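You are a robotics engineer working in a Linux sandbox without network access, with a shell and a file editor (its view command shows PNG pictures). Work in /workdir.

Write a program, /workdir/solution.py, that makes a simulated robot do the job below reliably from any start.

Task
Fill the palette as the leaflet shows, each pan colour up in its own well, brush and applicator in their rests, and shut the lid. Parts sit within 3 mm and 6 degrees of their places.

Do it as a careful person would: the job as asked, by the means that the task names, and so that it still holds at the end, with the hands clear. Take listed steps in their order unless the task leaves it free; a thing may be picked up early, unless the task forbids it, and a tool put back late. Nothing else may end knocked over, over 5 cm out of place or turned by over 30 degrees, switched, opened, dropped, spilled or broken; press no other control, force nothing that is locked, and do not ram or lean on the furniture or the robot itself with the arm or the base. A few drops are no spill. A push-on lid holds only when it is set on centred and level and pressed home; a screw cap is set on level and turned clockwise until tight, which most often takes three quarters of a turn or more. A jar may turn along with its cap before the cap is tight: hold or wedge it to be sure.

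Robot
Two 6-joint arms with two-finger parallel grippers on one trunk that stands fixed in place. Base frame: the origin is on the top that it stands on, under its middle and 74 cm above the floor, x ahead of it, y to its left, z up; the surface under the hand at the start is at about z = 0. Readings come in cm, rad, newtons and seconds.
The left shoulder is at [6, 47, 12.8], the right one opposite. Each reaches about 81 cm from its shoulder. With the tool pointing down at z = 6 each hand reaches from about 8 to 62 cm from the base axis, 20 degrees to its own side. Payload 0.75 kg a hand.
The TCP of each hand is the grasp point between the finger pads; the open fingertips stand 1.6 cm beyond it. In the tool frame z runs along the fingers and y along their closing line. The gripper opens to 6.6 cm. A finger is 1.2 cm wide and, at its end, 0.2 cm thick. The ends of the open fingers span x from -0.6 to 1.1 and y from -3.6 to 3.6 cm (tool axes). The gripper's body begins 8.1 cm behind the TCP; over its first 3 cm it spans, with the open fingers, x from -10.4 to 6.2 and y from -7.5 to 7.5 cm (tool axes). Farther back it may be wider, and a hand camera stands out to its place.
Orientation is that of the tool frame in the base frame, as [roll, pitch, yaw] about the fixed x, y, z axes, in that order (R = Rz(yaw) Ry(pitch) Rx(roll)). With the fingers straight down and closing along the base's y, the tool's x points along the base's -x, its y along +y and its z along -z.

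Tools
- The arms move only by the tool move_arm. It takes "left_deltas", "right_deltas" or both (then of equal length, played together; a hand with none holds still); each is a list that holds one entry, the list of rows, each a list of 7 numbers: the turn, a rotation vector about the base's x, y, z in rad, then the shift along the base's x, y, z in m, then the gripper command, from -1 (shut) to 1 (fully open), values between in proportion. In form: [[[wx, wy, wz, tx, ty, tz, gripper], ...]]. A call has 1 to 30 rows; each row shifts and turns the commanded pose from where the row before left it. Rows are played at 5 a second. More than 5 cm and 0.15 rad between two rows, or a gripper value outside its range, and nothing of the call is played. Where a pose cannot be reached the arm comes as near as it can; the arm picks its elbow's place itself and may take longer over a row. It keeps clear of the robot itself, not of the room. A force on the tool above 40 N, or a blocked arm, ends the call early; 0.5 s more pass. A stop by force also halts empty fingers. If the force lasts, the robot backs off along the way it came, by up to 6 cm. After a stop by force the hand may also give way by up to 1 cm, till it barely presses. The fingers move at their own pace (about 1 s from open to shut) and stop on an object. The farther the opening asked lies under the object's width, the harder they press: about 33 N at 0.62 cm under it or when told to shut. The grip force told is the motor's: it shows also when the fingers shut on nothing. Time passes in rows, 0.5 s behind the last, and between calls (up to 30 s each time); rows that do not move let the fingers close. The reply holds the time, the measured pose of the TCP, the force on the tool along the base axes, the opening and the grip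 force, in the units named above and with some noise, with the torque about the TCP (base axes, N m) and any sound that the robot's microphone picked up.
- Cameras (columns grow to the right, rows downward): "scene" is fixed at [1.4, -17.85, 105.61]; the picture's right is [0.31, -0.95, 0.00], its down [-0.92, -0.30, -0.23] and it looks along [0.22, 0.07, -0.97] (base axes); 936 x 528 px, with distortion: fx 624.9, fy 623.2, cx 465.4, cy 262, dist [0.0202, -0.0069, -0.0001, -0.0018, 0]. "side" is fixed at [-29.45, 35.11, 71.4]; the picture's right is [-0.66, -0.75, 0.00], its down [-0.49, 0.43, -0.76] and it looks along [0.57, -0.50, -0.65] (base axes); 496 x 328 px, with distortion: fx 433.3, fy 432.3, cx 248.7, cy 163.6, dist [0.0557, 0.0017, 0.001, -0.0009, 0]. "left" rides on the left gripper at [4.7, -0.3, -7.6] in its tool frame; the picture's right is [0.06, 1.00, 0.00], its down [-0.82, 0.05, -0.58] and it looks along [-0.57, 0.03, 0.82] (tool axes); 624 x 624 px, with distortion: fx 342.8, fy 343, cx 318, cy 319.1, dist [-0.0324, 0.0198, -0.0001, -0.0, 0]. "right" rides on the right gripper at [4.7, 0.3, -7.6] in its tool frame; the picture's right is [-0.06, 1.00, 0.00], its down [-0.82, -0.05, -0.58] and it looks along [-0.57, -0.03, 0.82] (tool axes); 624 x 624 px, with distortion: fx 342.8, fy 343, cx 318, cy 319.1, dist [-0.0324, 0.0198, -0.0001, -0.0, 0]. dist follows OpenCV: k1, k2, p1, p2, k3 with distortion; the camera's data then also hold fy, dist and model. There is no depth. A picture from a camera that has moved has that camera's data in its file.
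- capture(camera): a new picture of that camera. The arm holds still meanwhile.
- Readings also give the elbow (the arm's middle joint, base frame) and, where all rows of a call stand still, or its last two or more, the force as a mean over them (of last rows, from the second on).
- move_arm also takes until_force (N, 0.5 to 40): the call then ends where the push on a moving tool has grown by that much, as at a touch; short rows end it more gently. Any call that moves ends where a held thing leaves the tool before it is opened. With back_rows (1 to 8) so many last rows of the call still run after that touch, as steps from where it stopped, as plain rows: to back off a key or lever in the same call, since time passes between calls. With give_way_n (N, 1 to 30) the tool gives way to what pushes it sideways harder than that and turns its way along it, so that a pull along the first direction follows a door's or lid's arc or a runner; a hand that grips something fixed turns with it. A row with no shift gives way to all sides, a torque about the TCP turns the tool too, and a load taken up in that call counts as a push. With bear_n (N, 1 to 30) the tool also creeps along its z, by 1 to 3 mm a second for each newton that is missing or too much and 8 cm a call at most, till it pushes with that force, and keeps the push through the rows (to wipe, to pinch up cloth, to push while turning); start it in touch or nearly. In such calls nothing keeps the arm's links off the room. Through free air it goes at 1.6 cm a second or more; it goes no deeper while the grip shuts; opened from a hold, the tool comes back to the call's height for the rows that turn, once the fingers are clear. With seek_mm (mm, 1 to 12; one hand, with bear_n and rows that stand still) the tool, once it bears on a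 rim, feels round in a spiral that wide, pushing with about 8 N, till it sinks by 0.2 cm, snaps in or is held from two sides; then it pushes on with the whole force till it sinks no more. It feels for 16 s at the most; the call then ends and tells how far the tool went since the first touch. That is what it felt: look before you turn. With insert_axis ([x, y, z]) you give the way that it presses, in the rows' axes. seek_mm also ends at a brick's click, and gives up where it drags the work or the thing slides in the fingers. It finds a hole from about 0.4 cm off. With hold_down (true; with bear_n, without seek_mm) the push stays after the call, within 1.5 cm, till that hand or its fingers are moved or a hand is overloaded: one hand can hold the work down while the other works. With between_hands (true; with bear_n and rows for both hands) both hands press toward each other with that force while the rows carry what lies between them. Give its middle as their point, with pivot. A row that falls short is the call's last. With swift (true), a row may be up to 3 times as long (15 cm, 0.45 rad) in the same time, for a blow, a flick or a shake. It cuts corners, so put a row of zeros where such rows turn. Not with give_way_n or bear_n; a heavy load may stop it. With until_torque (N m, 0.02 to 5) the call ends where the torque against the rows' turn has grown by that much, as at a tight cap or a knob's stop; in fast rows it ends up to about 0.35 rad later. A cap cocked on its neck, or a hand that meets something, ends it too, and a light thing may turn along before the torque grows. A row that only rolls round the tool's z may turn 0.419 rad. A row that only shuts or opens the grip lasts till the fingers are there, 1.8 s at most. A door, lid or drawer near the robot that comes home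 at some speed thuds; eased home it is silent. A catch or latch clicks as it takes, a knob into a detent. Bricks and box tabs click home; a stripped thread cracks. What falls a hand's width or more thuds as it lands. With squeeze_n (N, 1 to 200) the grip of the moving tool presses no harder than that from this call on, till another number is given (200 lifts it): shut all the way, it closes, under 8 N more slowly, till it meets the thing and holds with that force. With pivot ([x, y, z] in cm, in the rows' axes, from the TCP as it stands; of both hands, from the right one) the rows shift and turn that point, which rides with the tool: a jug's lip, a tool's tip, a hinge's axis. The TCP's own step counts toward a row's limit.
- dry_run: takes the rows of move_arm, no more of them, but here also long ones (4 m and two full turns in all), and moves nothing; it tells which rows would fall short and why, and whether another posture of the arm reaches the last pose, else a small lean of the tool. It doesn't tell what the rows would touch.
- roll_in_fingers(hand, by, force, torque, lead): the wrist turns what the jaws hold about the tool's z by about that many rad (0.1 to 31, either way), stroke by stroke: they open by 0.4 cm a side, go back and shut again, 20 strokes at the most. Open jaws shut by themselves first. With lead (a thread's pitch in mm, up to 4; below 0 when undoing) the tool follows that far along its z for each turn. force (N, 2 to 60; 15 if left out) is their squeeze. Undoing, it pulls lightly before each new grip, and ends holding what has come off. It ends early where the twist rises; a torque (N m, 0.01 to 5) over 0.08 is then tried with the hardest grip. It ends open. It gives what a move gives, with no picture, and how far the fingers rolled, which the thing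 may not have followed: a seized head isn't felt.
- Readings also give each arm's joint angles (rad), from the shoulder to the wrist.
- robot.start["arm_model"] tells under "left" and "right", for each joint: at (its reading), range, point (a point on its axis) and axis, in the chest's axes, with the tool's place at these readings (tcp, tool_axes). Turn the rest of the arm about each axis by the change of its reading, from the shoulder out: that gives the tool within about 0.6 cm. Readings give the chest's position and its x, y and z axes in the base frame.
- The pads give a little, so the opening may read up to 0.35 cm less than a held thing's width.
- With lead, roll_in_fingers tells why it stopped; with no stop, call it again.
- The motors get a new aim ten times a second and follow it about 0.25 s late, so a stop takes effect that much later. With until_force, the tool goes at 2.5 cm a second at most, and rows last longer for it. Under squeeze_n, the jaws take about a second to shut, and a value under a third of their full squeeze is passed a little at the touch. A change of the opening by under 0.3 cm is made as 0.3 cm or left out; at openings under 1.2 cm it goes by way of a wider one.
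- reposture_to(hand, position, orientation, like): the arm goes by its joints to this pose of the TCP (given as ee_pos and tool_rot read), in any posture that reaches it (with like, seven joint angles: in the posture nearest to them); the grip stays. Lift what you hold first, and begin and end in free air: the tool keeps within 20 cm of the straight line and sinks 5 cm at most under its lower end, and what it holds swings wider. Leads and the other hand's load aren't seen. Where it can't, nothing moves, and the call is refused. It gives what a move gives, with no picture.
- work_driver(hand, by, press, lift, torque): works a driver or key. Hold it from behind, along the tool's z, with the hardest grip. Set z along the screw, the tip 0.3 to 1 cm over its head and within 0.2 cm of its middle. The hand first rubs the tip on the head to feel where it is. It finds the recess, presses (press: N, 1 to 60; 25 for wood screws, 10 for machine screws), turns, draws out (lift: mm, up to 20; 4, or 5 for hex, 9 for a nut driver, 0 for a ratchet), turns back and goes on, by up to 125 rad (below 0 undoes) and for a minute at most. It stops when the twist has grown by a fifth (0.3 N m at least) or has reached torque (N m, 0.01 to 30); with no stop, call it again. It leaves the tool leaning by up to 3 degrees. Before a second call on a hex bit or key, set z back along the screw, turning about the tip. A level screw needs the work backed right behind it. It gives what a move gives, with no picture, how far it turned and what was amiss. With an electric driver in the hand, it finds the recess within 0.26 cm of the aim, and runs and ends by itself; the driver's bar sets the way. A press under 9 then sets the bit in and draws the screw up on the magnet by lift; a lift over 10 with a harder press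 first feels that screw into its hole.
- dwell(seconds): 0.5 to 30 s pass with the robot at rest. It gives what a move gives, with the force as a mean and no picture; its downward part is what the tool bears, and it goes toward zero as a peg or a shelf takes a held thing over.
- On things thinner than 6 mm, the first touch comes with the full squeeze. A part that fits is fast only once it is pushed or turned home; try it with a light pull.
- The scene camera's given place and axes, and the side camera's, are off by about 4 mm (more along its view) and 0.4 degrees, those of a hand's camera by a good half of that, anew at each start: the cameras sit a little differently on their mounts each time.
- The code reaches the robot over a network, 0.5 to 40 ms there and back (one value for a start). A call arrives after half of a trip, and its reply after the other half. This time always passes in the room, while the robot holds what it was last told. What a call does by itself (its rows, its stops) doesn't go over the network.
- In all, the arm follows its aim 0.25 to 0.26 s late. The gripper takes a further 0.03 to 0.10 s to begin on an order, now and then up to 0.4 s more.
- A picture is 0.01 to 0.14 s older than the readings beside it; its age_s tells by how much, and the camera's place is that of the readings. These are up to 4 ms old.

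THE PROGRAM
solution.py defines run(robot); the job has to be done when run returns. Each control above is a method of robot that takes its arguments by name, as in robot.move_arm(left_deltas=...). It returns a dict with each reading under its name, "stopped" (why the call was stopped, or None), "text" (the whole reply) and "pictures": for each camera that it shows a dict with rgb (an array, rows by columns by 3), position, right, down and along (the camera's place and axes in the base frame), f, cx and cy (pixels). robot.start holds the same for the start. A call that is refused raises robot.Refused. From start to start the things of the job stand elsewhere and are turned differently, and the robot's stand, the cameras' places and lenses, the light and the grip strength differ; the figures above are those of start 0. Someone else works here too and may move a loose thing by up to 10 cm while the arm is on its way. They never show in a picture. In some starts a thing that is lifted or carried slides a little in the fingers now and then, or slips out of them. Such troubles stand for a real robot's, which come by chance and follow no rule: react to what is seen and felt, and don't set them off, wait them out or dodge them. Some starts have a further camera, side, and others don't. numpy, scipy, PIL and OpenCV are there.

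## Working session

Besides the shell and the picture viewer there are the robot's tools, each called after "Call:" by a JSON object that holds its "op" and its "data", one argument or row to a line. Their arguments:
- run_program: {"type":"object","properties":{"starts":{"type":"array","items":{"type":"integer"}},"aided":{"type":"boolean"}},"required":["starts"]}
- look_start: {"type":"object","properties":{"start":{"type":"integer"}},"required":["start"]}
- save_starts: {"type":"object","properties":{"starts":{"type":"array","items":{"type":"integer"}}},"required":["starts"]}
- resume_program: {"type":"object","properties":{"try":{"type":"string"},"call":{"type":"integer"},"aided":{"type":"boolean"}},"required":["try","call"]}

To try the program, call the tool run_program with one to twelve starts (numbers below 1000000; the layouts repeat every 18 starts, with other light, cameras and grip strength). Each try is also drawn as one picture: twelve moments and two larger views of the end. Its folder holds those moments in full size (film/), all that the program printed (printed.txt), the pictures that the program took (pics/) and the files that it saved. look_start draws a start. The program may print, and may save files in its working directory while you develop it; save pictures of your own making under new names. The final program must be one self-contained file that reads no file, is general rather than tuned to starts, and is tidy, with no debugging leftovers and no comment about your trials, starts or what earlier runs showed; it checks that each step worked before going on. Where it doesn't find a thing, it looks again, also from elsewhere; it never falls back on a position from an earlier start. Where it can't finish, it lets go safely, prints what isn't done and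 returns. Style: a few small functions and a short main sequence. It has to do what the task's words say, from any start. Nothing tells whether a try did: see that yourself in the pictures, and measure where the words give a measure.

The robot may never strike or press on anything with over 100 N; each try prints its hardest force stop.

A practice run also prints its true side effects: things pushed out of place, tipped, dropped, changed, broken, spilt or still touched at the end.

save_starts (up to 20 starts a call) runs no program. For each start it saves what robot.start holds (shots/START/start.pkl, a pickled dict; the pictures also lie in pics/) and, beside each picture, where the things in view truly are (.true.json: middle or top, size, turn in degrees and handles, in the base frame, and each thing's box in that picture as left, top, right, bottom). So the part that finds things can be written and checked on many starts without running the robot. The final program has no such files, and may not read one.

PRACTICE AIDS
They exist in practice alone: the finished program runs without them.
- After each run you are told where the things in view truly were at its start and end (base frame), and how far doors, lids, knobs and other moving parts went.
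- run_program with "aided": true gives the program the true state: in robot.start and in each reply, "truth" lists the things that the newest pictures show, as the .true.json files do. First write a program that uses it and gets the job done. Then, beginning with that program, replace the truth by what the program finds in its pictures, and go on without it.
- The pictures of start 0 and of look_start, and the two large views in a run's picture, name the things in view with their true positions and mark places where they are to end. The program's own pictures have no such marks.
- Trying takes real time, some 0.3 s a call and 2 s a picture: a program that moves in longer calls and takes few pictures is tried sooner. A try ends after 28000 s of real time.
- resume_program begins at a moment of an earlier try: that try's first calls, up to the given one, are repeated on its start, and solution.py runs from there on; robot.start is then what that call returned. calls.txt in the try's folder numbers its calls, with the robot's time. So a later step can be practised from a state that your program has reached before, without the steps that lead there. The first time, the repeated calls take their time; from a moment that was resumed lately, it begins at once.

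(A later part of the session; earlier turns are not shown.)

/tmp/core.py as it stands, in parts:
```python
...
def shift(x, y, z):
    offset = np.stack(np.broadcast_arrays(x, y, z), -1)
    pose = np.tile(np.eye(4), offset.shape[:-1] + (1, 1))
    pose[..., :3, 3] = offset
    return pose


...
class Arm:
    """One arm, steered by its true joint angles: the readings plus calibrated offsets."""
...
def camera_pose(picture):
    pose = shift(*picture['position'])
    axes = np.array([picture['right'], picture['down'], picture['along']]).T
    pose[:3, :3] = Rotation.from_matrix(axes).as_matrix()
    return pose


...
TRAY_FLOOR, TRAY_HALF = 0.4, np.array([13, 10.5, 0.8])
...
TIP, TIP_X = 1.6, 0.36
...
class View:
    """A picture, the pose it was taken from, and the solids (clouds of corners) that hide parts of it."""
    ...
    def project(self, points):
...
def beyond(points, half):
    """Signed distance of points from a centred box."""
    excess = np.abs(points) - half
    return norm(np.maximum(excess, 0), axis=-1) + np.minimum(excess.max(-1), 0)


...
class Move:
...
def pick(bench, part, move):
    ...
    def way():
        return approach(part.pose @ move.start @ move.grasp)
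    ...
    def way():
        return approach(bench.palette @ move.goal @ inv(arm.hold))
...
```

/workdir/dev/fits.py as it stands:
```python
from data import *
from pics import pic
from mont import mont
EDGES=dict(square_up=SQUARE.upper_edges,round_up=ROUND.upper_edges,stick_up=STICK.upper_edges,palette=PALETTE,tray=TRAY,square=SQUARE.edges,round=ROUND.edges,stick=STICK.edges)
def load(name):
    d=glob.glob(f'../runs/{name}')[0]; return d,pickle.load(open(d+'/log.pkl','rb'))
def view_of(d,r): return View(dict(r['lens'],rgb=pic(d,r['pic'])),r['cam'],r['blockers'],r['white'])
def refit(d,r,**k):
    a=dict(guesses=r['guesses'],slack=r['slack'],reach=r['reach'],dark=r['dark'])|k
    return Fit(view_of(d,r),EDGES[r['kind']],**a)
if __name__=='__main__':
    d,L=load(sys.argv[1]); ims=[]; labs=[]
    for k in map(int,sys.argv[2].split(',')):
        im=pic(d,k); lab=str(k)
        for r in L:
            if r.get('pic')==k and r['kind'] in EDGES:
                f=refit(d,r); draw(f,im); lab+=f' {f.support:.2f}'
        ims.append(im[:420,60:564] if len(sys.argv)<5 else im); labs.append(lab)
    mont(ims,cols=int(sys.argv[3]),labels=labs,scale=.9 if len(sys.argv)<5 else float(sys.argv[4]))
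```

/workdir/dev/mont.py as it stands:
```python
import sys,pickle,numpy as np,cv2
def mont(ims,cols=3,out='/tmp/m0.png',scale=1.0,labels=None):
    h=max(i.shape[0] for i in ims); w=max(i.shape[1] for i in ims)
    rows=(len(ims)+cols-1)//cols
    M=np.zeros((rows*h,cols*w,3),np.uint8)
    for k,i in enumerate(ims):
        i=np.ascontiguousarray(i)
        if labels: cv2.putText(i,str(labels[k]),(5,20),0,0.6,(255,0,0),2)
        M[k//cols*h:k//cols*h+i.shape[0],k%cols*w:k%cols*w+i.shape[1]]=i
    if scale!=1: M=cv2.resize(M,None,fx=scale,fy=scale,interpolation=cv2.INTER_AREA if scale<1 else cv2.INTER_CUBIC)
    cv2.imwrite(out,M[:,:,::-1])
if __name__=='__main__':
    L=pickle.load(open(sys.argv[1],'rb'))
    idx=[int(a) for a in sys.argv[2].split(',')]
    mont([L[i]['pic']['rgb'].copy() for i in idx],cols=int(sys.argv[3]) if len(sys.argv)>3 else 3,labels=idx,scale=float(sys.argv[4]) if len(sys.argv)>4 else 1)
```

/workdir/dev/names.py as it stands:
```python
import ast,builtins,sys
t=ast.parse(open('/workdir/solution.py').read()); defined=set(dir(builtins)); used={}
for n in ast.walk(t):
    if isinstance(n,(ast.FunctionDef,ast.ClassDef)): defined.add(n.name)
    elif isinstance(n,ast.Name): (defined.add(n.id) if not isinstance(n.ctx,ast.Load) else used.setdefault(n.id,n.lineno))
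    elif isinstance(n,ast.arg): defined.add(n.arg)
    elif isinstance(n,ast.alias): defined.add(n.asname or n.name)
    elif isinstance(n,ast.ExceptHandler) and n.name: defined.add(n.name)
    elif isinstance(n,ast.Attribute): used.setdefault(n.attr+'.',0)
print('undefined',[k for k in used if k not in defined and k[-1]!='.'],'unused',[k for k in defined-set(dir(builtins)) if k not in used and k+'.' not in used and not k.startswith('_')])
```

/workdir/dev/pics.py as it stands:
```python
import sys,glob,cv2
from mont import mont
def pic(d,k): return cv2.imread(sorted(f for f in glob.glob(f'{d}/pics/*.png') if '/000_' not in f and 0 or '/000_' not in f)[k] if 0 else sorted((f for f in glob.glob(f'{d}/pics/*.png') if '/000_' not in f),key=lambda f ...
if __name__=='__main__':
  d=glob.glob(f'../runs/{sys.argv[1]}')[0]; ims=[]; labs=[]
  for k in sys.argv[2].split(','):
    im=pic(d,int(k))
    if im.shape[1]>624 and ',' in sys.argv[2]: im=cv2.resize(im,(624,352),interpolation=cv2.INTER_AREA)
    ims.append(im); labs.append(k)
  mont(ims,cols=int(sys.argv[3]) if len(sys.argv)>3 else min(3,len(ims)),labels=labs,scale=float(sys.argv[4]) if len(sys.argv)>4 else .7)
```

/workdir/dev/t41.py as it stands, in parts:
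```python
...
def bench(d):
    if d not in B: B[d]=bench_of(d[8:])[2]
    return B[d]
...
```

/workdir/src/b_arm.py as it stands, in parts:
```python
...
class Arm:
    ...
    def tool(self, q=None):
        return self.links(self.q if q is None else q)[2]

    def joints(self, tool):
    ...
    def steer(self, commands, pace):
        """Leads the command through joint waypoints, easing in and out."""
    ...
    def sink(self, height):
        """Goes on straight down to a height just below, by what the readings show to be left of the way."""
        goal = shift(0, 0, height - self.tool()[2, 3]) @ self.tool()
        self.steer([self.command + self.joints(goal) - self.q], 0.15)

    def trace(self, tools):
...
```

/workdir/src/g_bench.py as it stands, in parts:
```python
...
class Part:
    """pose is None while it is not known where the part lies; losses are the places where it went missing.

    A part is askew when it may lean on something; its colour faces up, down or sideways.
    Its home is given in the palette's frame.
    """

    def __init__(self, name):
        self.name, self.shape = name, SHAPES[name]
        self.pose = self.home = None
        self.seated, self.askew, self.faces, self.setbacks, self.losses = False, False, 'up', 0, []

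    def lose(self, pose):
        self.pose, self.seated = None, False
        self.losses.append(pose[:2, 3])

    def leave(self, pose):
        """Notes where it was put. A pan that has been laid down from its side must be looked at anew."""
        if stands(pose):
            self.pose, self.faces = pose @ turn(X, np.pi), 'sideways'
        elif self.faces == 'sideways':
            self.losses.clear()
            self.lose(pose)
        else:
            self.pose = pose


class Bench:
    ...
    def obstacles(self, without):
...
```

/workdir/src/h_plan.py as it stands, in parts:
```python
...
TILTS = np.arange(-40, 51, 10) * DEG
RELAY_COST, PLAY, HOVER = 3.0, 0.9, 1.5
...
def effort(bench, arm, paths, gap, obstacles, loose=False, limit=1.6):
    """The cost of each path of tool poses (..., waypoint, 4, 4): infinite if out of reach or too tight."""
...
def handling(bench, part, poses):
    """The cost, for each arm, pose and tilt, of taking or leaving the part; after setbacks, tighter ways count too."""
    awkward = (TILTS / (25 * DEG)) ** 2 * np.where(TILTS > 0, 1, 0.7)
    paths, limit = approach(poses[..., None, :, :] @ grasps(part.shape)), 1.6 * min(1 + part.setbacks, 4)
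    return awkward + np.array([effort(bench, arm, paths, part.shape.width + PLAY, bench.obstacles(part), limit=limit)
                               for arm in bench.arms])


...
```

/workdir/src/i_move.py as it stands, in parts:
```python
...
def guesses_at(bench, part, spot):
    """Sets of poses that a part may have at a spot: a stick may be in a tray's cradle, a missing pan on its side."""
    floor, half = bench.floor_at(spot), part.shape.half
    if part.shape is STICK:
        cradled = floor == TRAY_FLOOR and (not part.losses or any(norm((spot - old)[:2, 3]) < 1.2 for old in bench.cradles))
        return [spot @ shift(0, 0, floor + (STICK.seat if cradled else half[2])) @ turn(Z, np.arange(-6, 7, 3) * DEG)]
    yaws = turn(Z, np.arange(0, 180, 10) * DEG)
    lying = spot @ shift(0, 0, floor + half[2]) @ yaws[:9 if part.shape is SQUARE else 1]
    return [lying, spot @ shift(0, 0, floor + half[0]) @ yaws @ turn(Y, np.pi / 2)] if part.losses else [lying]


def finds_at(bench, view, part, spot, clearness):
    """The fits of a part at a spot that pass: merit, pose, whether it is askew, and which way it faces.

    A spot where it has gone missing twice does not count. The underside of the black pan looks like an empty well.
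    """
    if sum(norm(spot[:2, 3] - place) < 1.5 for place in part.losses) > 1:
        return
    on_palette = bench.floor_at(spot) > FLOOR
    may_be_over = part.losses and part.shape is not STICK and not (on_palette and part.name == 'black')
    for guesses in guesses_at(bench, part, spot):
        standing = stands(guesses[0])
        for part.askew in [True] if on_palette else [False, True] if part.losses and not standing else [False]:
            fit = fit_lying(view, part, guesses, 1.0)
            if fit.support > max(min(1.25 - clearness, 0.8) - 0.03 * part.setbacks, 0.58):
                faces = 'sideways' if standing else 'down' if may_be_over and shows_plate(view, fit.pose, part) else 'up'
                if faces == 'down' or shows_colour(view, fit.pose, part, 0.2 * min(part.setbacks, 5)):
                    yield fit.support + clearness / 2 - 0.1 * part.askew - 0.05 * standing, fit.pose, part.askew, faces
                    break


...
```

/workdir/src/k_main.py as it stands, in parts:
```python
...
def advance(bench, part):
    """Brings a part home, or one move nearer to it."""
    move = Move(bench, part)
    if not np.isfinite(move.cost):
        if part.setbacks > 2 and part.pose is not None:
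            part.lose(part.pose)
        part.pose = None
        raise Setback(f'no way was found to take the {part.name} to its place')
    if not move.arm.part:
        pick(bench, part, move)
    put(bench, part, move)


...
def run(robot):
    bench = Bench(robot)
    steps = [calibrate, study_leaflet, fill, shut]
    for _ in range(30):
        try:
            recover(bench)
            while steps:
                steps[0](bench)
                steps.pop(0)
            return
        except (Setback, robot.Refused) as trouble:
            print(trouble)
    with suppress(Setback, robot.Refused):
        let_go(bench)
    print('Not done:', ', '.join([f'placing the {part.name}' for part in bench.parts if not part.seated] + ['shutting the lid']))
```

```bash
cd /workdir; python - <<'E'
def sub(f,a,b):
    s=open(f).read(); assert s.count(a)==1,(f,a,s.count(a)); open(f,'w').write(s.replace(a,b))
sub('src/b_arm.py','''        """Goes on straight down to a height just below, by what the readings show to be left of the way."""
        goal = shift(0, 0, height - self.tool()[2, 3]) @ self.tool()
        self.steer([self.command + self.joints(goal) - self.q], 0.15)
''','''        """Goes straight down by what the readings show to be left to a height, till it is there or bears on something."""
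        for _ in range(3):
            goal = shift(0, 0, height - self.tool()[2, 3]) @ self.tool()
            self.steer([self.command + self.joints(goal) - self.q], 0.15)
            if self.tool()[2, 3] < height + 0.2 or self.reply[self.side + '_wrist_force'][2] > 4.5:
                break
''')
sub('src/i_move.py','''    if sum(norm(spot[:2, 3] - place) < 1.5 for place in part.losses) > 1:
''','''    if sum(norm(spot[:2, 3] - place) < part.shape.half[0] + 0.5 for place in part.losses) > 1:
''')
sub('src/i_move.py','''        cradled = floor == TRAY_FLOOR and (not part.losses or any(norm((spot - old)[:2, 3]) < 1.2 for old in bench.cradles))
''','''        astride = any(beyond((inv(cradle) @ spot)[:2, 3], (2, 0)) < 1.2 for cradle in bench.cradles)
        cradled = floor == TRAY_FLOOR and (astride or not part.losses)
''')
sub('src/g_bench.py','''    Its home is given in the palette's frame.
''','''    Its home is given in the palette's frame. blame makes each arm and tilt dearer that has been used on it in vain.
''')
sub('src/g_bench.py','''        self.seated, self.askew, self.faces, self.setbacks, self.losses = False, False, 'up', 0, []
''','''        self.seated, self.askew, self.faces = False, False, 'up'
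        self.setbacks, self.losses, self.blame = 0, [], np.zeros((2, len(TILTS)))
''')
sub('src/h_plan.py','''    return awkward + np.array([effort(bench, arm, paths, part.shape.width + PLAY, bench.obstacles(part), limit=limit)
                               for arm in bench.arms])
''','''    return np.array([effort(bench, arm, paths, part.shape.width + PLAY, bench.obstacles(part), limit=limit) + awkward + blame
                     for arm, blame in zip(bench.arms, part.blame)])
''')
sub('src/k_main.py','''    if not move.arm.part:
        pick(bench, part, move)
''','''    part.blame[bench.arms.index(move.arm)] += min(part.setbacks, 3) * np.exp(-2 * np.abs(TILTS - move.tilt))
    if not move.arm.part:
        pick(bench, part, move)
''')
E
dev/build; python dev/names.py; grep -n -B6 -A3 "missed" runs/031_start69/note.txt runs/030_start60/note.txt | cut -c1-190 | head -40
```

```text
1738 solution.py
undefined [] unused []
runs/031_start69/note.txt-70-p31   236s MOVE blue right up tilt -20 cost 2.9 home 0.1s
runs/031_start69/note.txt-71-p31   236s MOVE blue right up tilt -20 cost 2.9 home 0.1s
runs/031_start69/note.txt-72-p32   239s    sight sup 1.00/36 [-0.16  0.27  0.07] tilt 0
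runs/031_start69/note.txt-73-p33   241s    sight sup 1.00/36 [-0.21  0.33  0.04] tilt 0
runs/031_start69/note.txt-74-p33   244s       reach err [-0.09 -0.09  0.05] F [-1.8, -2.5, -0.3]
runs/031_start69/note.txt-75-p33   245s       crept [0.71] F [0.9, 0.7, 0.8] shortfall [-1.93  0.13  6.82  0.5  -3.02 -1.56]
runs/031_start69/note.txt:76:p33   248s    pick SETBACK the fingers missed the blue
runs/031_start69/note.txt-77-p34   255s survey palette [ 33.9  -19.65] -86 lid 119
runs/031_start69/note.txt-78-p35   264s found ['blue', 'black', 'purple', 'red', 'teal', 'grey', 'pink', 'orange', 'brush', 'applicator']
runs/031_start69/note.txt-79-p35   264s MOVE blue right up tilt -20 cost 2.9 home 0.0s
--
runs/030_start60/note.txt-215-p92   718s       reach err [-0.04  0.24 -0.02] F [0.7, 1.1, 7.0]
runs/030_start60/note.txt-216-p92   723s MOVE applicator right up tilt 30 cost 15.5 home 1.4s
runs/030_start60/note.txt-217-p93   734s    sight sup 0.59/64 [-0.71 -0.41  0.09] tilt 9
runs/030_start60/note.txt-218-p94   736s    sight sup 0.64/58 [-0.72 -0.33 -0.06] tilt 9
runs/030_start60/note.txt-219-p94   738s       reach err [0.07 0.07 0.12] F [1.2, 15.5, -0.4]
runs/030_start60/note.txt-220-p94   740s       crept [0.57] F [-0.8, -4.0, -0.1] shortfall [-2.33 -1.16  6.12 -0.82 -7.46 -1.38]
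runs/030_start60/note.txt:221:p94   744s    pick SETBACK the fingers missed the applicator
runs/030_start60/note.txt-222-p95   751s survey palette [24.96 -9.48] -2 lid 119
runs/030_start60/note.txt-223-p96   760s found []
runs/030_start60/note.txt-224-p97   765s found ['applicator']
```

```bash
cd /workdir; python - <<'E'
def sub(f,a,b):
    s=open(f).read(); assert s.count(a)==1,(f,a,s.count(a)); open(f,'w').write(s.replace(a,b))
sub('src/k_main.py','''    steps = [calibrate, study_leaflet, fill, shut]
''','''    steps, troubles = [calibrate, study_leaflet, fill, shut], (Setback, robot.Refused, ValueError, cv2.error)
''')
sub('src/k_main.py','''        except (Setback, robot.Refused) as trouble:
''','''        except troubles as trouble:
''')
sub('src/k_main.py','''    with suppress(Setback, robot.Refused):
''','''    with suppress(*troubles):
''')
E
dev/build; dev/pd lay18.py 2 15
```

```text
1738 solution.py
2: creR-10 golL20 broR-10 greL20 bluL20 blaR0 purR-10 redL10 teaL10 greR0 pinR-10 oraL-10 bruR0 appL-10 2s
15: creR-10 golR-10 broR20[5] greR-30[4] bluR-20 blaR0 purR-10 redL0>(16,-6) redR0 teaR-20 greR0 pinR-10 oraR-30 bruR0 appR10 5s
```

Call:
{"op": "run_program", "data": {
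  "starts": [78,79,80,81,82,83,84,85],
  "aided": true
}}

```text
start 78: the program ran to its end; ended at 869 s after 431 calls; force stops 0; side effects: none; picture: runs/033_start78/film.png
truly, at the start (base frame, cm): cream colour palette middle [25.4, -10.9, 1.2], turned -2.0 degrees; square colour pan middle [28.7, -44.3, 1.1], turned 60.0 degrees; square colour pan middle [31.0, 8.3, 1.1], turned -90.0 degrees; square colour pan middle [40.2, -38.9, 1.1], turned -93.0 degrees; square colour pan middle [31.0, 20.7, 1.1], turned -90.0 degrees; square colour pan middle [40.0, 8.3, 1.1], turned -90.0 degrees; square colour pan middle [20.5, -28.7, 0.7], turned 71.0 degrees; square colour pan middle [39.0, -44.8, 1.1], turned 33.0 degrees; square colour pan middle [40.0, 20.7, 1.1], turned -90.0 degrees; square colour pan middle [31.0, 14.5, 1.1], turned -90.0 degrees; square colour pan middle [39.6, -51.3, 1.1], turned -93.0 degrees; round blusher pan middle [30.6, -50.9, 1.1], turned -93.0 degrees; round blusher pan middle [40.0, 14.5, 1.1], turned -90.0 degrees; lip brush middle [24.0, -44.3, 1.4], turned -93.0 degrees; sponge applicator middle [24.1, 14.5, 1.4], turned -90.0 degrees; palette lid middle [25.9, 1.4, 7.7], turned to 118.7 degrees (shut 0.0, open 120.0)
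truly, at the end (base frame, cm): cream colour palette middle [25.5, -10.2, 1.2], turned -2.0 degrees; square colour pan middle [13.7, -5.4, 1.7], turned -92.0 degrees; square colour pan middle [18.2, -5.6, 1.7], turned -92.0 degrees; square colour pan middle [22.9, -5.7, 1.7], turned 88.0 degrees; square colour pan middle [27.5, -5.8, 1.7], turned 88.0 degrees; square colour pan middle [32.1, -6.0, 1.7], turned 178.0 degrees; square colour pan middle [13.5, -10.2, 1.7], turned -2.0 degrees; square colour pan middle [18.1, -10.4, 1.7], turned 88.0 degrees; square colour pan middle [22.7, -10.5, 1.7], turned 88.0 degrees; square colour pan middle [27.3, -10.6, 1.7], turned -92.0 degrees; square colour pan middle [31.9, -10.7, 1.7], turned 178.0 degrees; round blusher pan middle [37.4, -6.0, 1.7], turned 152.0 degrees; round blusher pan middle [37.2, -11.2, 1.7], turned -2.0 degrees; lip brush middle [18.5, -15.0, 2.0], turned 178.0 degrees; sponge applicator middle [32.5, -15.5, 2.0], turned -1.0 degrees; folded pyjama top middle [32.5, 42.2, 3.1], turned -90.0 degrees
truly, parts that move: palette lid turns from 0 (shut) to 120 (open) degrees: 118.7 at the start, -0 to 120 on the way, -0 at the end
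the cream was no longer where it had been

start 79: the program ran to its end; ended at 892 s after 469 calls; force stops 0; side effects: none; picture: runs/033_start79/film.png
truly, at the start (base frame, cm): cream colour palette middle [31.4, -17.8, 1.2], turned 1.0 degrees; square colour pan middle [33.6, -44.1, 1.1], turned 24.0 degrees; square colour pan middle [29.4, 7.9, 1.1], turned -90.0 degrees; square colour pan middle [38.2, -37.8, 1.1], turned -35.0 degrees; square colour pan middle [29.4, 20.3, 1.1], turned -90.0 degrees; square colour pan middle [38.4, 8.0, 1.1], turned -90.0 degrees; square colour pan middle [44.6, -37.6, 1.1], turned 90.0 degrees; square colour pan middle [29.3, -37.6, 1.1], turned 10.0 degrees; square colour pan middle [38.4, 20.4, 1.1], turned -90.0 degrees; square colour pan middle [29.4, 14.1, 1.1], turned -90.0 degrees; square colour pan middle [40.0, -50.7, 1.1], turned -90.0 degrees; round blusher pan middle [31.0, -50.7, 1.1], turned -90.0 degrees; round blusher pan middle [38.4, 14.2, 1.1], turned -90.0 degrees; lip brush middle [24.1, -44.5, 1.4], turned -90.0 degrees; sponge applicator middle [22.5, 14.1, 1.4], turned -90.0 degrees; palette lid middle [31.1, -5.6, 7.7], turned to 118.7 degrees (shut 0.0, open 120.0)
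truly, at the end (base frame, cm): cream colour palette middle [31.3, -17.7, 1.2], turned 3.0 degrees; square colour pan middle [19.1, -13.8, 1.7], turned -177.0 degrees; square colour pan middle [23.7, -13.6, 1.7], turned 3.0 degrees; square colour pan middle [28.3, -13.4, 1.7], turned 93.0 degrees; square colour pan middle [32.9, -13.2, 1.7], turned -87.0 degrees; square colour pan middle [37.5, -13.0, 1.7], turned -177.0 degrees; square colour pan middle [19.2, -18.6, 1.7], turned -177.0 degrees; square colour pan middle [23.8, -18.4, 1.7], turned -177.0 degrees; square colour pan middle [28.5, -18.2, 1.7], turned 3.0 degrees; square colour pan middle [33.1, -17.9, 1.7], turned -88.0 degrees; square colour pan middle [37.7, -17.8, 1.7], turned 93.0 degrees; round blusher pan middle [42.8, -12.6, 1.7], turned 108.0 degrees; round blusher pan middle [43.0, -17.9, 1.7], turned 121.0 degrees; lip brush middle [24.5, -23.0, 2.0], turned -178.0 degrees; sponge applicator middle [38.3, -22.4, 2.0], turned -177.0 degrees; folded pyjama top middle [32.5, 42.2, 3.1], turned -90.0 degrees
truly, parts that move: palette lid turns from 0 (shut) to 120 (open) degrees: 118.7 at the start, -0 to 120 on the way, -0 at the end
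the brown was no longer where it had been
the orange does not sit in its place

start 80: the program ran to its end; ended at 850 s after 455 calls; force stops 0; side effects: none; picture: runs/033_start80/film.png
truly, at the start (base frame, cm): cream colour palette middle [29.6, -14.3, 1.2], turned 7.0 degrees; square colour pan middle [35.5, -37.7, 1.1], turned 87.0 degrees; square colour pan middle [30.4, 10.0, 1.1], turned -89.0 degrees; square colour pan middle [43.7, -39.2, 1.1], turned -115.0 degrees; square colour pan middle [30.2, 22.4, 1.1], turned -89.0 degrees; square colour pan middle [39.4, 10.1, 1.1], turned -89.0 degrees; square colour pan middle [36.8, -45.2, 1.1], turned -18.0 degrees; square colour pan middle [31.0, -38.3, 1.1], turned -90.0 degrees; square colour pan middle [39.2, 22.5, 1.1], turned -89.0 degrees; square colour pan middle [30.3, 16.2, 1.1], turned -89.0 degrees; square colour pan middle [40.0, -50.7, 1.1], turned -90.0 degrees; round blusher pan middle [31.0, -50.7, 1.1], turned -90.0 degrees; round blusher pan middle [39.3, 16.3, 1.1], turned -89.0 degrees; lip brush middle [24.1, -44.5, 1.4], turned -90.0 degrees; sponge applicator middle [23.3, 16.1, 1.4], turned -89.0 degrees; palette lid middle [28.1, -2.2, 7.7], turned to 118.7 degrees (shut 0.0, open 120.0)
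truly, at the end (base frame, cm): cream colour palette middle [29.7, -14.8, 1.2], turned 6.0 degrees; square colour pan middle [17.2, -11.7, 1.7], turned -84.0 degrees; square colour pan middle [21.8, -11.2, 1.7], turned -174.0 degrees; square colour pan middle [26.4, -10.7, 1.7], turned 7.0 degrees; square colour pan middle [31.0, -10.1, 1.7], turned -173.0 degrees; square colour pan middle [35.5, -9.5, 1.7], turned -174.0 degrees; square colour pan middle [17.7, -16.5, 1.7], turned -83.0 degrees; square colour pan middle [22.4, -15.9, 1.7], turned 97.0 degrees; square colour pan middle [26.9, -15.4, 1.7], turned 96.0 degrees; square colour pan middle [31.4, -14.9, 1.7], turned -83.0 degrees; square colour pan middle [36.0, -14.3, 1.7], turned 96.0 degrees; round blusher pan middle [40.7, -8.9, 1.7], turned 114.0 degrees; round blusher pan middle [41.3, -14.2, 1.7], turned 131.0 degrees; lip brush middle [23.3, -20.6, 2.0], turned -173.0 degrees; sponge applicator middle [37.2, -18.9, 2.0], turned -174.0 degrees; folded pyjama top middle [32.5, 42.2, 3.1], turned -90.0 degrees
truly, parts that move: palette lid turns from 0 (shut) to 120 (open) degrees: 118.7 at the start, -0 to 120 on the way, -0 at the end
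the cream was no longer where it had been

start 81: the program ran to its end; ended at 763 s after 421 calls; force stops 0; side effects: none; picture: runs/033_start81/film.png
truly, at the start (base frame, cm): cream colour palette middle [36.2, -15.4, 1.2], turned 91.0 degrees; square colour pan middle [29.9, -44.6, 1.1], turned -173.0 degrees; square colour pan middle [30.4, 8.6, 1.1], turned -90.0 degrees; square colour pan middle [42.5, -38.0, 1.1], turned -38.0 degrees; square colour pan middle [30.4, 21.0, 1.1], turned -90.0 degrees; square colour pan middle [39.4, 8.6, 1.1], turned -90.0 degrees; square colour pan middle [40.1, -44.9, 1.1], turned -91.0 degrees; square colour pan middle [28.8, -38.5, 1.1], turned -56.0 degrees; square colour pan middle [39.4, 21.0, 1.1], turned -90.0 degrees; square colour pan middle [30.4, 14.8, 1.1], turned -90.0 degrees; square colour pan middle [40.0, -51.1, 1.1], turned -91.0 degrees; round blusher pan middle [31.0, -51.0, 1.1], turned -91.0 degrees; round blusher pan middle [39.4, 14.8, 1.1], turned -90.0 degrees; lip brush middle [24.2, -44.7, 1.4], turned -91.0 degrees; sponge applicator middle [23.5, 14.8, 1.4], turned -90.0 degrees; left pan tray middle [32.9, 14.8, 0.9], turned -90.0 degrees
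truly, at the end (base frame, cm): cream colour palette middle [35.7, -15.5, 1.2], turned 89.0 degrees; square colour pan middle [31.1, -27.5, 1.7], turned 179.0 degrees; square colour pan middle [31.2, -22.8, 1.7], turned -1.0 degrees; square colour pan middle [31.2, -18.3, 1.7], turned 179.0 degrees; square colour pan middle [31.3, -13.6, 1.7], turned -90.0 degrees; square colour pan middle [31.3, -9.1, 1.7], turned 0.0 degrees; square colour pan middle [36.0, -27.5, 1.7], turned -91.0 degrees; square colour pan middle [36.0, -22.9, 1.7], turned -1.0 degrees; square colour pan middle [36.0, -18.2, 1.7], turned 180.0 degrees; square colour pan middle [36.1, -13.7, 1.7], turned 0.0 degrees; square colour pan middle [36.1, -9.1, 1.7], turned 0.0 degrees; round blusher pan middle [31.2, -3.8, 1.7], turned -178.0 degrees; round blusher pan middle [36.5, -3.7, 1.7], turned 164.0 degrees; lip brush middle [40.7, -22.5, 2.0], turned 89.0 degrees; sponge applicator middle [40.8, -8.6, 2.0], turned -90.0 degrees; folded pyjama top middle [32.5, 42.2, 3.1], turned -90.0 degrees
truly, parts that move: palette lid turns from 0 (shut) to 120 (open) degrees: 118.7 at the start, -0 to 120 on the way, -0 at the end
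the gold does not sit in its place

start 82: the program ran to its end; ended at 810 s after 424 calls; force stops 0; side effects: none; picture: runs/033_start82/film.png
truly, at the start (base frame, cm): cream colour palette middle [31.7, -14.0, 1.2], turned -88.0 degrees; square colour pan middle [30.1, -36.6, 1.1], turned -165.0 degrees; square colour pan middle [30.1, 8.4, 1.1], turned -89.0 degrees; square colour pan middle [40.3, -42.5, 1.1], turned -132.0 degrees; square colour pan middle [29.9, 20.8, 1.1], turned -89.0 degrees; square colour pan middle [39.1, 8.6, 1.1], turned -89.0 degrees; square colour pan middle [20.6, -30.0, 0.7], turned 176.0 degrees; square colour pan middle [38.9, -36.9, 1.1], turned 48.0 degrees; square colour pan middle [38.9, 21.0, 1.1], turned -89.0 degrees; square colour pan middle [30.0, 14.6, 1.1], turned -89.0 degrees; square colour pan middle [40.0, -50.7, 1.1], turned -90.0 degrees; round blusher pan middle [31.0, -50.7, 1.1], turned -90.0 degrees; round blusher pan middle [39.0, 14.8, 1.1], turned -89.0 degrees; lip brush middle [24.1, -44.5, 1.4], turned -90.0 degrees; sponge applicator middle [23.0, 14.5, 1.4], turned -89.0 degrees; left pan tray middle [32.5, 14.7, 0.9], turned -89.0 degrees
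truly, at the end (base frame, cm): cream colour palette middle [31.8, -14.0, 1.2], turned -88.0 degrees; square colour pan middle [35.8, -1.8, 1.7], turned -88.0 degrees; square colour pan middle [36.0, -6.4, 1.7], turned -178.0 degrees; square colour pan middle [36.2, -11.0, 1.7], turned -88.0 degrees; square colour pan middle [36.3, -15.6, 1.7], turned -88.0 degrees; square colour pan middle [36.5, -20.2, 1.7], turned -88.0 degrees; square colour pan middle [31.0, -2.0, 1.7], turned -88.0 degrees; square colour pan middle [31.3, -6.6, 1.7], turned 2.0 degrees; square colour pan middle [31.4, -11.1, 1.7], turned -178.0 degrees; square colour pan middle [31.6, -15.8, 1.7], turned -178.0 degrees; square colour pan middle [31.8, -20.4, 1.7], turned 2.0 degrees; round blusher pan middle [36.9, -25.4, 1.7], turned 56.0 degrees; round blusher pan middle [31.6, -25.7, 1.7], turned -79.0 degrees; lip brush middle [26.6, -7.1, 2.0], turned -88.0 degrees; sponge applicator middle [27.1, -21.2, 2.0], turned 92.0 degrees; folded pyjama top middle [32.5, 42.2, 3.1], turned -90.0 degrees
truly, parts that move: palette lid turns from 0 (shut) to 120 (open) degrees: 118.4 at the start, -0 to 120 on the way, -0 at the end
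the teal does not sit in its place

start 83: the program ran to its end; ended at 722 s after 366 calls; force stops 0; side effects: none; picture: runs/033_start83/film.png
truly, at the start (base frame, cm): cream colour palette middle [25.7, -7.0, 1.2], turned 168.0 degrees; square colour pan middle [34.0, -34.1, 1.1], turned -15.0 degrees; square colour pan middle [31.5, 14.3, 1.1], turned -88.0 degrees; square colour pan middle [41.9, -23.9, 0.7], turned 163.0 degrees; square colour pan middle [31.0, 26.7, 1.1], turned -88.0 degrees; square colour pan middle [40.4, 14.7, 1.1], turned -88.0 degrees; square colour pan middle [44.0, -33.0, 1.1], turned 133.0 degrees; square colour pan middle [28.4, -32.4, 1.1], turned 47.0 degrees; square colour pan middle [40.0, 27.1, 1.1], turned -88.0 degrees; square colour pan middle [31.2, 20.5, 1.1], turned -88.0 degrees; square colour pan middle [40.0, -45.7, 1.1], turned -90.0 degrees; round blusher pan middle [31.0, -45.7, 1.1], turned -90.0 degrees; round blusher pan middle [40.2, 20.9, 1.1], turned -88.0 degrees; lip brush middle [24.1, -39.5, 1.4], turned -90.0 degrees; sponge applicator middle [24.3, 20.2, 1.4], turned -88.0 degrees; palette lid middle [23.1, -19.0, 7.7], turned to 118.7 degrees (shut 0.0, open 120.0)
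truly, at the end (base frame, cm): cream colour palette middle [25.7, -6.5, 1.2], turned 170.0 degrees; square colour pan middle [36.8, -13.0, 1.7], turned 170.0 degrees; square colour pan middle [32.2, -12.2, 1.7], turned 80.0 degrees; square colour pan middle [27.8, -11.5, 1.7], turned -10.0 degrees; square colour pan middle [23.2, -10.7, 1.7], turned 80.0 degrees; square colour pan middle [18.7, -9.9, 1.7], turned 80.0 degrees; square colour pan middle [37.6, -8.3, 1.7], turned -100.0 degrees; square colour pan middle [33.1, -7.5, 1.7], turned -99.0 degrees; square colour pan middle [28.6, -6.7, 1.7], turned 170.0 degrees; square colour pan middle [24.0, -5.9, 1.7], turned -10.0 degrees; square colour pan middle [19.5, -5.2, 1.7], turned -100.0 degrees; round blusher pan middle [13.4, -9.1, 1.7], turned -116.0 degrees; round blusher pan middle [14.3, -3.9, 1.7], turned 114.0 degrees; lip brush middle [33.6, -2.8, 2.0], turned 170.0 degrees; sponge applicator middle [19.6, -0.4, 2.0], turned -10.0 degrees; folded pyjama top middle [32.5, 47.2, 3.1], turned -90.0 degrees
truly, parts that move: palette lid turns from 0 (shut) to 120 (open) degrees: 118.7 at the start, -0 to 120 on the way, -0 at the end

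start 84: the program ran to its end; ended at 860 s after 436 calls; force stops 0; side effects: none; picture: runs/033_start84/film.png
truly, at the start (base frame, cm): cream colour palette middle [35.1, -14.6, 1.2], turned -86.0 degrees; square colour pan middle [19.9, -28.3, 0.7], turned 0.0 degrees; square colour pan middle [29.9, 9.5, 1.1], turned -98.0 degrees; square colour pan middle [40.0, -38.3, 1.1], turned -90.0 degrees; square colour pan middle [31.7, 21.8, 1.1], turned -98.0 degrees; square colour pan middle [38.8, 8.2, 1.1], turned -98.0 degrees; square colour pan middle [36.4, -44.9, 1.1], turned -79.0 degrees; square colour pan middle [28.3, -37.4, 1.1], turned 98.0 degrees; square colour pan middle [40.6, 20.5, 1.1], turned -98.0 degrees; square colour pan middle [30.8, 15.7, 1.1], turned -98.0 degrees; square colour pan middle [40.0, -50.7, 1.1], turned -90.0 degrees; round blusher pan middle [31.0, -50.7, 1.1], turned -90.0 degrees; round blusher pan middle [39.7, 14.4, 1.1], turned -98.0 degrees; lip brush middle [24.1, -44.5, 1.4], turned -90.0 degrees; sponge applicator middle [24.0, 16.7, 1.4], turned -98.0 degrees; folded pyjama top middle [32.5, 42.2, 3.1], turned -90.0 degrees
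truly, at the end (base frame, cm): cream colour palette middle [34.8, -14.2, 1.2], turned -87.0 degrees; square colour pan middle [38.6, -1.9, 1.7], turned 93.0 degrees; square colour pan middle [38.9, -6.5, 1.7], turned -177.0 degrees; square colour pan middle [39.1, -11.1, 1.7], turned 3.0 degrees; square colour pan middle [39.4, -15.7, 1.7], turned -87.0 degrees; square colour pan middle [39.6, -20.4, 1.7], turned -87.0 degrees; square colour pan middle [33.8, -2.2, 1.7], turned -177.0 degrees; square colour pan middle [34.1, -6.8, 1.7], turned -87.0 degrees; square colour pan middle [34.4, -11.4, 1.7], turned 93.0 degrees; square colour pan middle [34.6, -16.0, 1.7], turned -177.0 degrees; square colour pan middle [34.9, -20.6, 1.7], turned 3.0 degrees; round blusher pan middle [40.0, -25.6, 1.7], turned 43.0 degrees; round blusher pan middle [34.7, -25.9, 1.7], turned -110.0 degrees; lip brush middle [29.5, -7.4, 2.0], turned -87.0 degrees; sponge applicator middle [30.2, -21.4, 2.0], turned -87.0 degrees; folded pyjama top middle [32.5, 42.2, 3.1], turned -90.0 degrees
truly, parts that move: palette lid turns from 0 (shut) to 120 (open) degrees: 118.4 at the start, -0 to 120 on the way, -0 at the end
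the blue was no longer where it had been

start 85: the program ran to its end; ended at 814 s after 404 calls; force stops 2, the hardest at 40 N; side effects: none; picture: runs/033_start85/film.png
truly, at the start (base frame, cm): cream colour palette middle [28.8, -8.4, 1.2], turned 166.0 degrees; square colour pan middle [36.6, -29.8, 0.7], turned -11.0 degrees; square colour pan middle [31.0, 8.3, 1.1], turned -90.0 degrees; square colour pan middle [31.3, -30.8, 0.7], turned -68.0 degrees; square colour pan middle [31.0, 20.7, 1.1], turned -90.0 degrees; square colour pan middle [40.0, 8.3, 1.1], turned -90.0 degrees; square colour pan middle [36.4, -40.2, 1.1], turned 113.0 degrees; square colour pan middle [29.6, -44.4, 1.1], turned 92.0 degrees; square colour pan middle [40.0, 20.7, 1.1], turned -90.0 degrees; square colour pan middle [31.0, 14.5, 1.1], turned -90.0 degrees; square colour pan middle [40.0, -51.0, 1.1], turned -90.0 degrees; round blusher pan middle [31.0, -51.0, 1.1], turned -90.0 degrees; round blusher pan middle [40.0, 14.5, 1.1], turned -90.0 degrees; lip brush middle [24.0, -44.8, 1.4], turned -90.0 degrees; sponge applicator middle [24.1, 14.5, 1.4], turned -90.0 degrees; palette lid middle [25.9, -20.3, 7.7], turned to 118.7 degrees (shut 0.0, open 120.0)
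truly, at the end (base frame, cm): cream colour palette middle [29.0, -7.7, 1.2], turned 165.0 degrees; square colour pan middle [39.4, -15.1, 1.7], turned 165.0 degrees; square colour pan middle [35.0, -14.0, 1.7], turned 75.0 degrees; square colour pan middle [30.5, -12.9, 2.2], turned 75.0 degrees; square colour pan middle [26.1, -11.5, 1.7], turned 75.0 degrees; square colour pan middle [21.6, -10.5, 2.1], turned 164.0 degrees; square colour pan middle [40.6, -10.5, 1.7], turned -105.0 degrees; square colour pan middle [36.2, -9.3, 1.7], turned -105.0 degrees; square colour pan middle [31.8, -8.1, 1.7], turned 75.0 degrees; square colour pan middle [27.4, -6.9, 1.7], turned -15.0 degrees; square colour pan middle [22.9, -5.7, 1.7], turned -105.0 degrees; round blusher pan middle [17.0, -7.7, 2.3], turned -87.0 degrees; round blusher pan middle [17.9, -3.9, 1.7], turned 116.0 degrees; lip brush middle [37.1, -4.7, 2.0], turned -15.0 degrees; sponge applicator middle [23.4, -1.0, 2.0], turned -15.0 degrees; folded pyjama top middle [32.5, 42.2, 3.1], turned -90.0 degrees
truly, parts that move: palette lid turns from 0 (shut) to 120 (open) degrees: 118.7 at the start, 0.4 to 120 on the way, 1.3 at the end
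the right arm stopped: stopped in row 5 (right hand): the held thing left the tool; the commanded pose is now the measured one
the right arm stopped: stopped in row 27 (right hand): the force on the tool passed its limit at 40 N (the readings are from after the stop); the commanded pose is now the measured one
the right arm stopped: stopped in row 9 (right hand): the force on the tool passed its limit at 40 N (the readings are from after the stop); the commanded pose is now the measured one
```

```bash
cd /workdir; tail -32 runs/033_start85/note.txt | cut -c1-200; grep -n "lid" runs/033_start85/note.txt | cut -c1-100; tail -22 runs/033_start85/calls.txt
```

```text
p84   645s       reach err [-0.11  0.09 -0.13] F [-1.5, -0.8, 2.9]
p84   646s       crept [0.04] F [0.1, -0.1, 2.7] shortfall [ 0.49 -0.63  4.58 -0.43 -3.91  5.84]
p85   652s    load sup 0.81/78 [ 0.24 -0.    1.23] pitch 0.6 gap 0.8
p85   652s    palette sup 1.00/109 [ 0.13  0.04  0.01 -0.01 -0.28 -0.36] mine [-0.19 -0.2   8.02] true [-0.19 -0.32  7.95] tilt 13 yaw 1
p86   654s    load sup 0.81/79 [0.23 0.   1.27] pitch 0.0 gap 0.8
p86   654s    palette sup 0.86/79 [ 0.03  0.06  0.02 -0.04  0.04 -0.  ] mine [-0.07 -0.08  1.26] true [-0.02 -0.17  1.25] tilt 13 yaw 1
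p86   662s       circled [-0.14 -0.04 -0.02] F [3.3, -8.1, -0.2]
p86   663s       stirred [-0.13 -0.04 -0.04] F [-1.4, 1.0, 4.2]
p87   667s    palette sup 0.80/97 [-0.    0.   -0.02 -0.04  0.06 -0.03]
p87   667s    SEAT applicator sup 0.80/72 True mine [ 0.41  0.06 -0.05] true [ 0.15 -0.03  0.05] tilt 12 yaw 1 h -0.04
p88   678s    palette sup 0.99/345 [-0.09 -0.02  0.04 -0.45 -0.19  0.39]
p89   682s    palette sup 0.96/297 [-0.02 -0.14 -0.02  0.12  0.11  0.07]
p90   688s    palette sup 0.93/295 [ 0.07  0.04 -0.08  0.46  0.12 -0.05]
p91   692s    palette sup 0.91/362 [-0.04 -0.03  0.05 -0.08  0.24  0.01]
p92   702s    palette sup 0.94/241 [ 0.01 -0.05  0.01  0.08 -0.17 -0.44]
p93   712s    palette sup 0.94/271 [-0.02  0.06  0.01 -0.49 -0.43  0.38]
p94   716s    palette sup 0.85/236 [0.02 0.1  0.02 0.55 0.11 0.23]
p95   721s    palette sup 0.98/257 [-0.09 -0.15 -0.02 -0.52  0.32 -0.25]
p96   730s    palette sup 0.95/173 [ 0.34  0.18 -0.04  0.36 -0.23 -0.38]
p96   730s filling ok
p96   754s    !! move_arm stopped in row 27 (right hand): the force on the tool passed its limit at 40 N (the readings are from after the stop); the commanded pose is now the measured one None
p96   754s    push_lid SETBACK the right arm stopped: stopped in row 27 (right hand): the force on the tool passed its limit at 40 N (the readings are from after the stop); the commanded pose is now t
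p97   762s survey palette [28.88 -8.26] 167 lid 26
p97   775s    !! move_arm stopped in row 9 (right hand): the force on the tool passed its limit at 40 N (the readings are from after the stop); the commanded pose is now the measured one None
p97   775s    push_lid SETBACK the right arm stopped: stopped in row 9 (right hand): the force on the tool passed its limit at 40 N (the readings are from after the stop); the commanded pose is now th
p98   782s survey palette [28.88 -8.26] 167 lid 26
p98   797s       reach err [ 0.26 -0.08  0.08] F [-0.7, -3.4, 3.2]
p98   802s       reach err [0.26 0.02 0.37] F [-0.9, -3.4, 6.6]
p98   807s       reach err [0.21 0.04 0.71] F [0.9, -0.5, 14.2]
p98   809s lid pushed 0 3.2032928778221668
p99   814s survey palette [28.88 -8.26] 167 lid 0
p99   814s end real 746s
1:p0     8s survey palette [28.6 -8.8] 168 lid 119
172:p68   512s survey palette [29.06 -7.99] 167 lid 119
231:p96   754s    push_lid SETBACK the right arm stopped: stopped in row 27 (right hand): the force 
232:p97   762s survey palette [28.88 -8.26] 167 lid 26
234:p97   775s    push_lid SETBACK the right arm stopped: stopped in row 9 (right hand): the force o
235:p98   782s survey palette [28.88 -8.26] 167 lid 26
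239:p98   809s lid pushed 0 3.2032928778221668
240:p99   814s survey palette [28.88 -8.26] 167 lid 0
383 748.6 s move_arm
384 754.3 s move_arm
385 756.1 s move_arm
386 756.8 s reposture_to
387 761.5 s move_arm
388 761.5 s capture
389 770.8 s move_arm
390 772.8 s move_arm
391 775.3 s move_arm
392 777.0 s move_arm
393 777.8 s reposture_to
394 782.4 s move_arm
395 782.4 s capture
396 791.6 s move_arm
397 793.6 s move_arm
398 795.9 s move_arm
399 797.4 s move_arm
400 802.0 s move_arm
401 806.7 s move_arm
402 809.0 s move_arm
403 813.7 s move_arm
404 813.7 s capture
```

View /workdir/runs/033_start85/film.png

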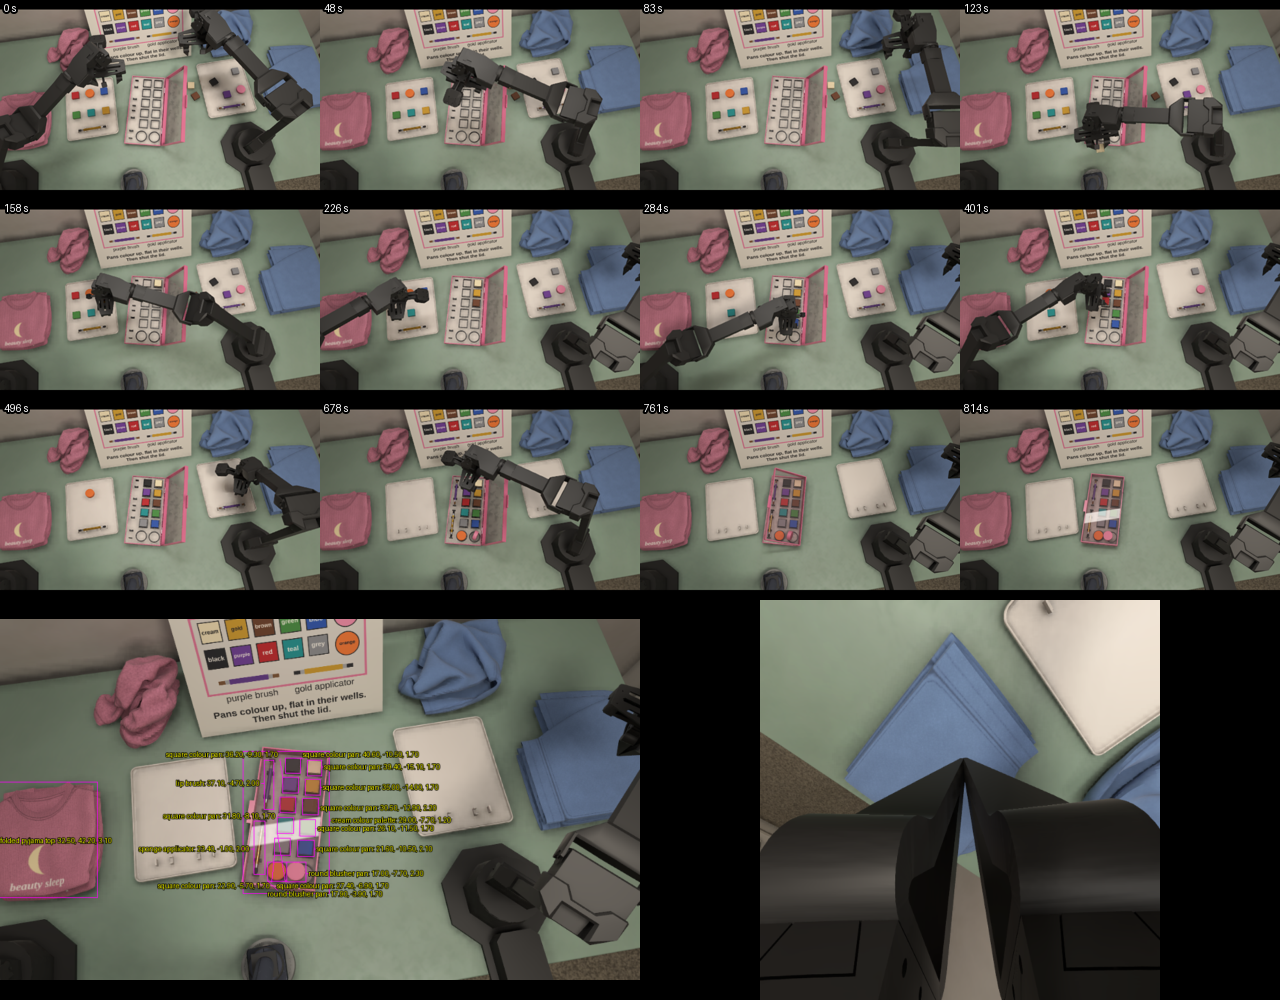

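```bash
cd /workdir; cat > dev/t58.py <<'E'
from fits import *
d,L=load('033_start85')
ims=[]
for k in (68,97,98,99):
    im=pic(d,k); ims.append(im)
import json
J=sorted(glob.glob(d+'/pics/*scene.json'))[-1]; lens=json.load(open(J)); v=View(dict(lens,rgb=ims[0]),camera_pose(lens)); c=v.project(np.array([[29,-9,3.]]))[0].astype(int)
mont([cv2.resize(im[c[1]-125:c[1]+125,c[0]-100:c[0]+100],None,fx=2,fy=2,interpolation=cv2.INTER_CUBIC) for im in ims],cols=4)
for f in sorted(glob.glob(d+'/pics/*scene*'))[-8:]: print(f)
M=[r for r in L if r['kind']=='move' and r['call']>380]
from lay18 import Rb
a=Arm(Rb,'right'); P=[r['palette'] for r in L if 'palette' in r][-1]
for r in M:
    t=inv(P)@a.tool(r['q']); print(r['call'],r['side'],r['q'],(t@shift(TIP_X,0,TIP))[:3,3],t[:3,2],t[:3,0],r['force'])
E
dev/pd t58.py
```

```text
../runs/033_start85/pics/319_scene.json
../runs/033_start85/pics/319_scene.png
../runs/033_start85/pics/434_scene.json
../runs/033_start85/pics/434_scene.png
../runs/033_start85/pics/441_scene.json
../runs/033_start85/pics/441_scene.png
../runs/033_start85/pics/450_scene.json
../runs/033_start85/pics/450_scene.png
381 right [ 0.81 -0.08  1.72  0.    1.51 -0.52] [-0.2  19.73 19.77] [ 0.  0. -1.] [0.01 1.   0.  ] [-1.0, -1.0, -0.4]
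382 right [ 0.82 -0.04  1.92  0.    1.26 -0.53] [-0.03 19.65 12.47] [ 0.  0. -1.] [0. 1. 0.] [-0.4, 0.4, 2.2]
383 right [ 1.06  0.69  1.08  0.    1.31 -0.28] [-0.2  -4.96  9.02] [-0.02 -0.06 -1.  ] [-0.    1.   -0.06] [-8.3, -12.4, 28.7]
387 right [-0.75 -0.16  1.56 -0.    1.73 -0.06] [-7.52 55.23 26.36] [-0.01  0.01 -1.  ] [ 0.89 -0.45 -0.01] [2.3, -1.3, 3.1]
389 right [ 1.04  0.59  0.92  0.01  1.63 -0.29] [-0.24 -1.63 18.47] [ 0.   -0.01 -1.  ] [ 0.02  1.   -0.01] [-3.2, -6.3, -3.9]
390 right [ 1.05  0.62  1.13  0.    1.4  -0.29] [-0.16 -1.83 11.  ] [ 0.  0. -1.] [0.01 1.   0.  ] [0.8, 0.5, 2.3]
394 right [-0.75 -0.15  1.56 -0.    1.73 -0.06] [-7.57 55.2  26.38] [-0.  0. -1.] [ 0.89 -0.45 -0.  ] [3.2, -2.2, 2.3]
396 right [ 1.04  0.59  0.92  0.    1.62 -0.29] [-0.23 -1.71 18.39] [-0.   -0.01 -1.  ] [ 0.01  1.   -0.01] [-3.5, -5.9, -2.2]
397 right [ 1.05  0.62  1.12  0.    1.41 -0.29] [-0.07 -1.96 10.97] [ 0.    0.01 -1.  ] [0.   1.   0.01] [0.2, 1.7, 0.8]
398 right [ 1.06  0.77  1.11  0.    1.25 -0.28] [-0.28 -4.81  4.05] [-0.   -0.01 -1.  ] [ 0.    1.   -0.01] [0.2, 0.0, 2.0]
399 right [ 1.06  0.78  1.11  0.    1.25 -0.28] [-0.27 -4.81  3.68] [-0. -0. -1.] [ 0.  1. -0.] [-0.7, -3.4, 3.2]
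400 right [ 1.06  0.78  1.12 -0.    1.23 -0.28] [-0.26 -4.91  3.27] [-0.   -0.01 -1.  ] [ 0.    1.   -0.01] [-0.9, -3.4, 6.6]
401 right [ 1.07  0.78  1.13 -0.    1.23 -0.28] [-0.21 -4.92  3.2 ] [-0.01 -0.01 -1.  ] [ 0.    1.   -0.01] [0.9, -0.5, 14.2]
402 right [ 1.06  0.72  0.95 -0.    1.47 -0.28] [-0.24 -4.86 11.13] [-0. -0. -1.] [ 0.  1. -0.] [0.6, 0.3, -2.2]
403 right [-0.75 -0.15  1.55 -0.    1.74 -0.06] [-7.65 55.26 26.5 ] [-0.  0. -1.] [ 0.89 -0.45 -0.  ] [3.3, -1.9, 2.1]
```

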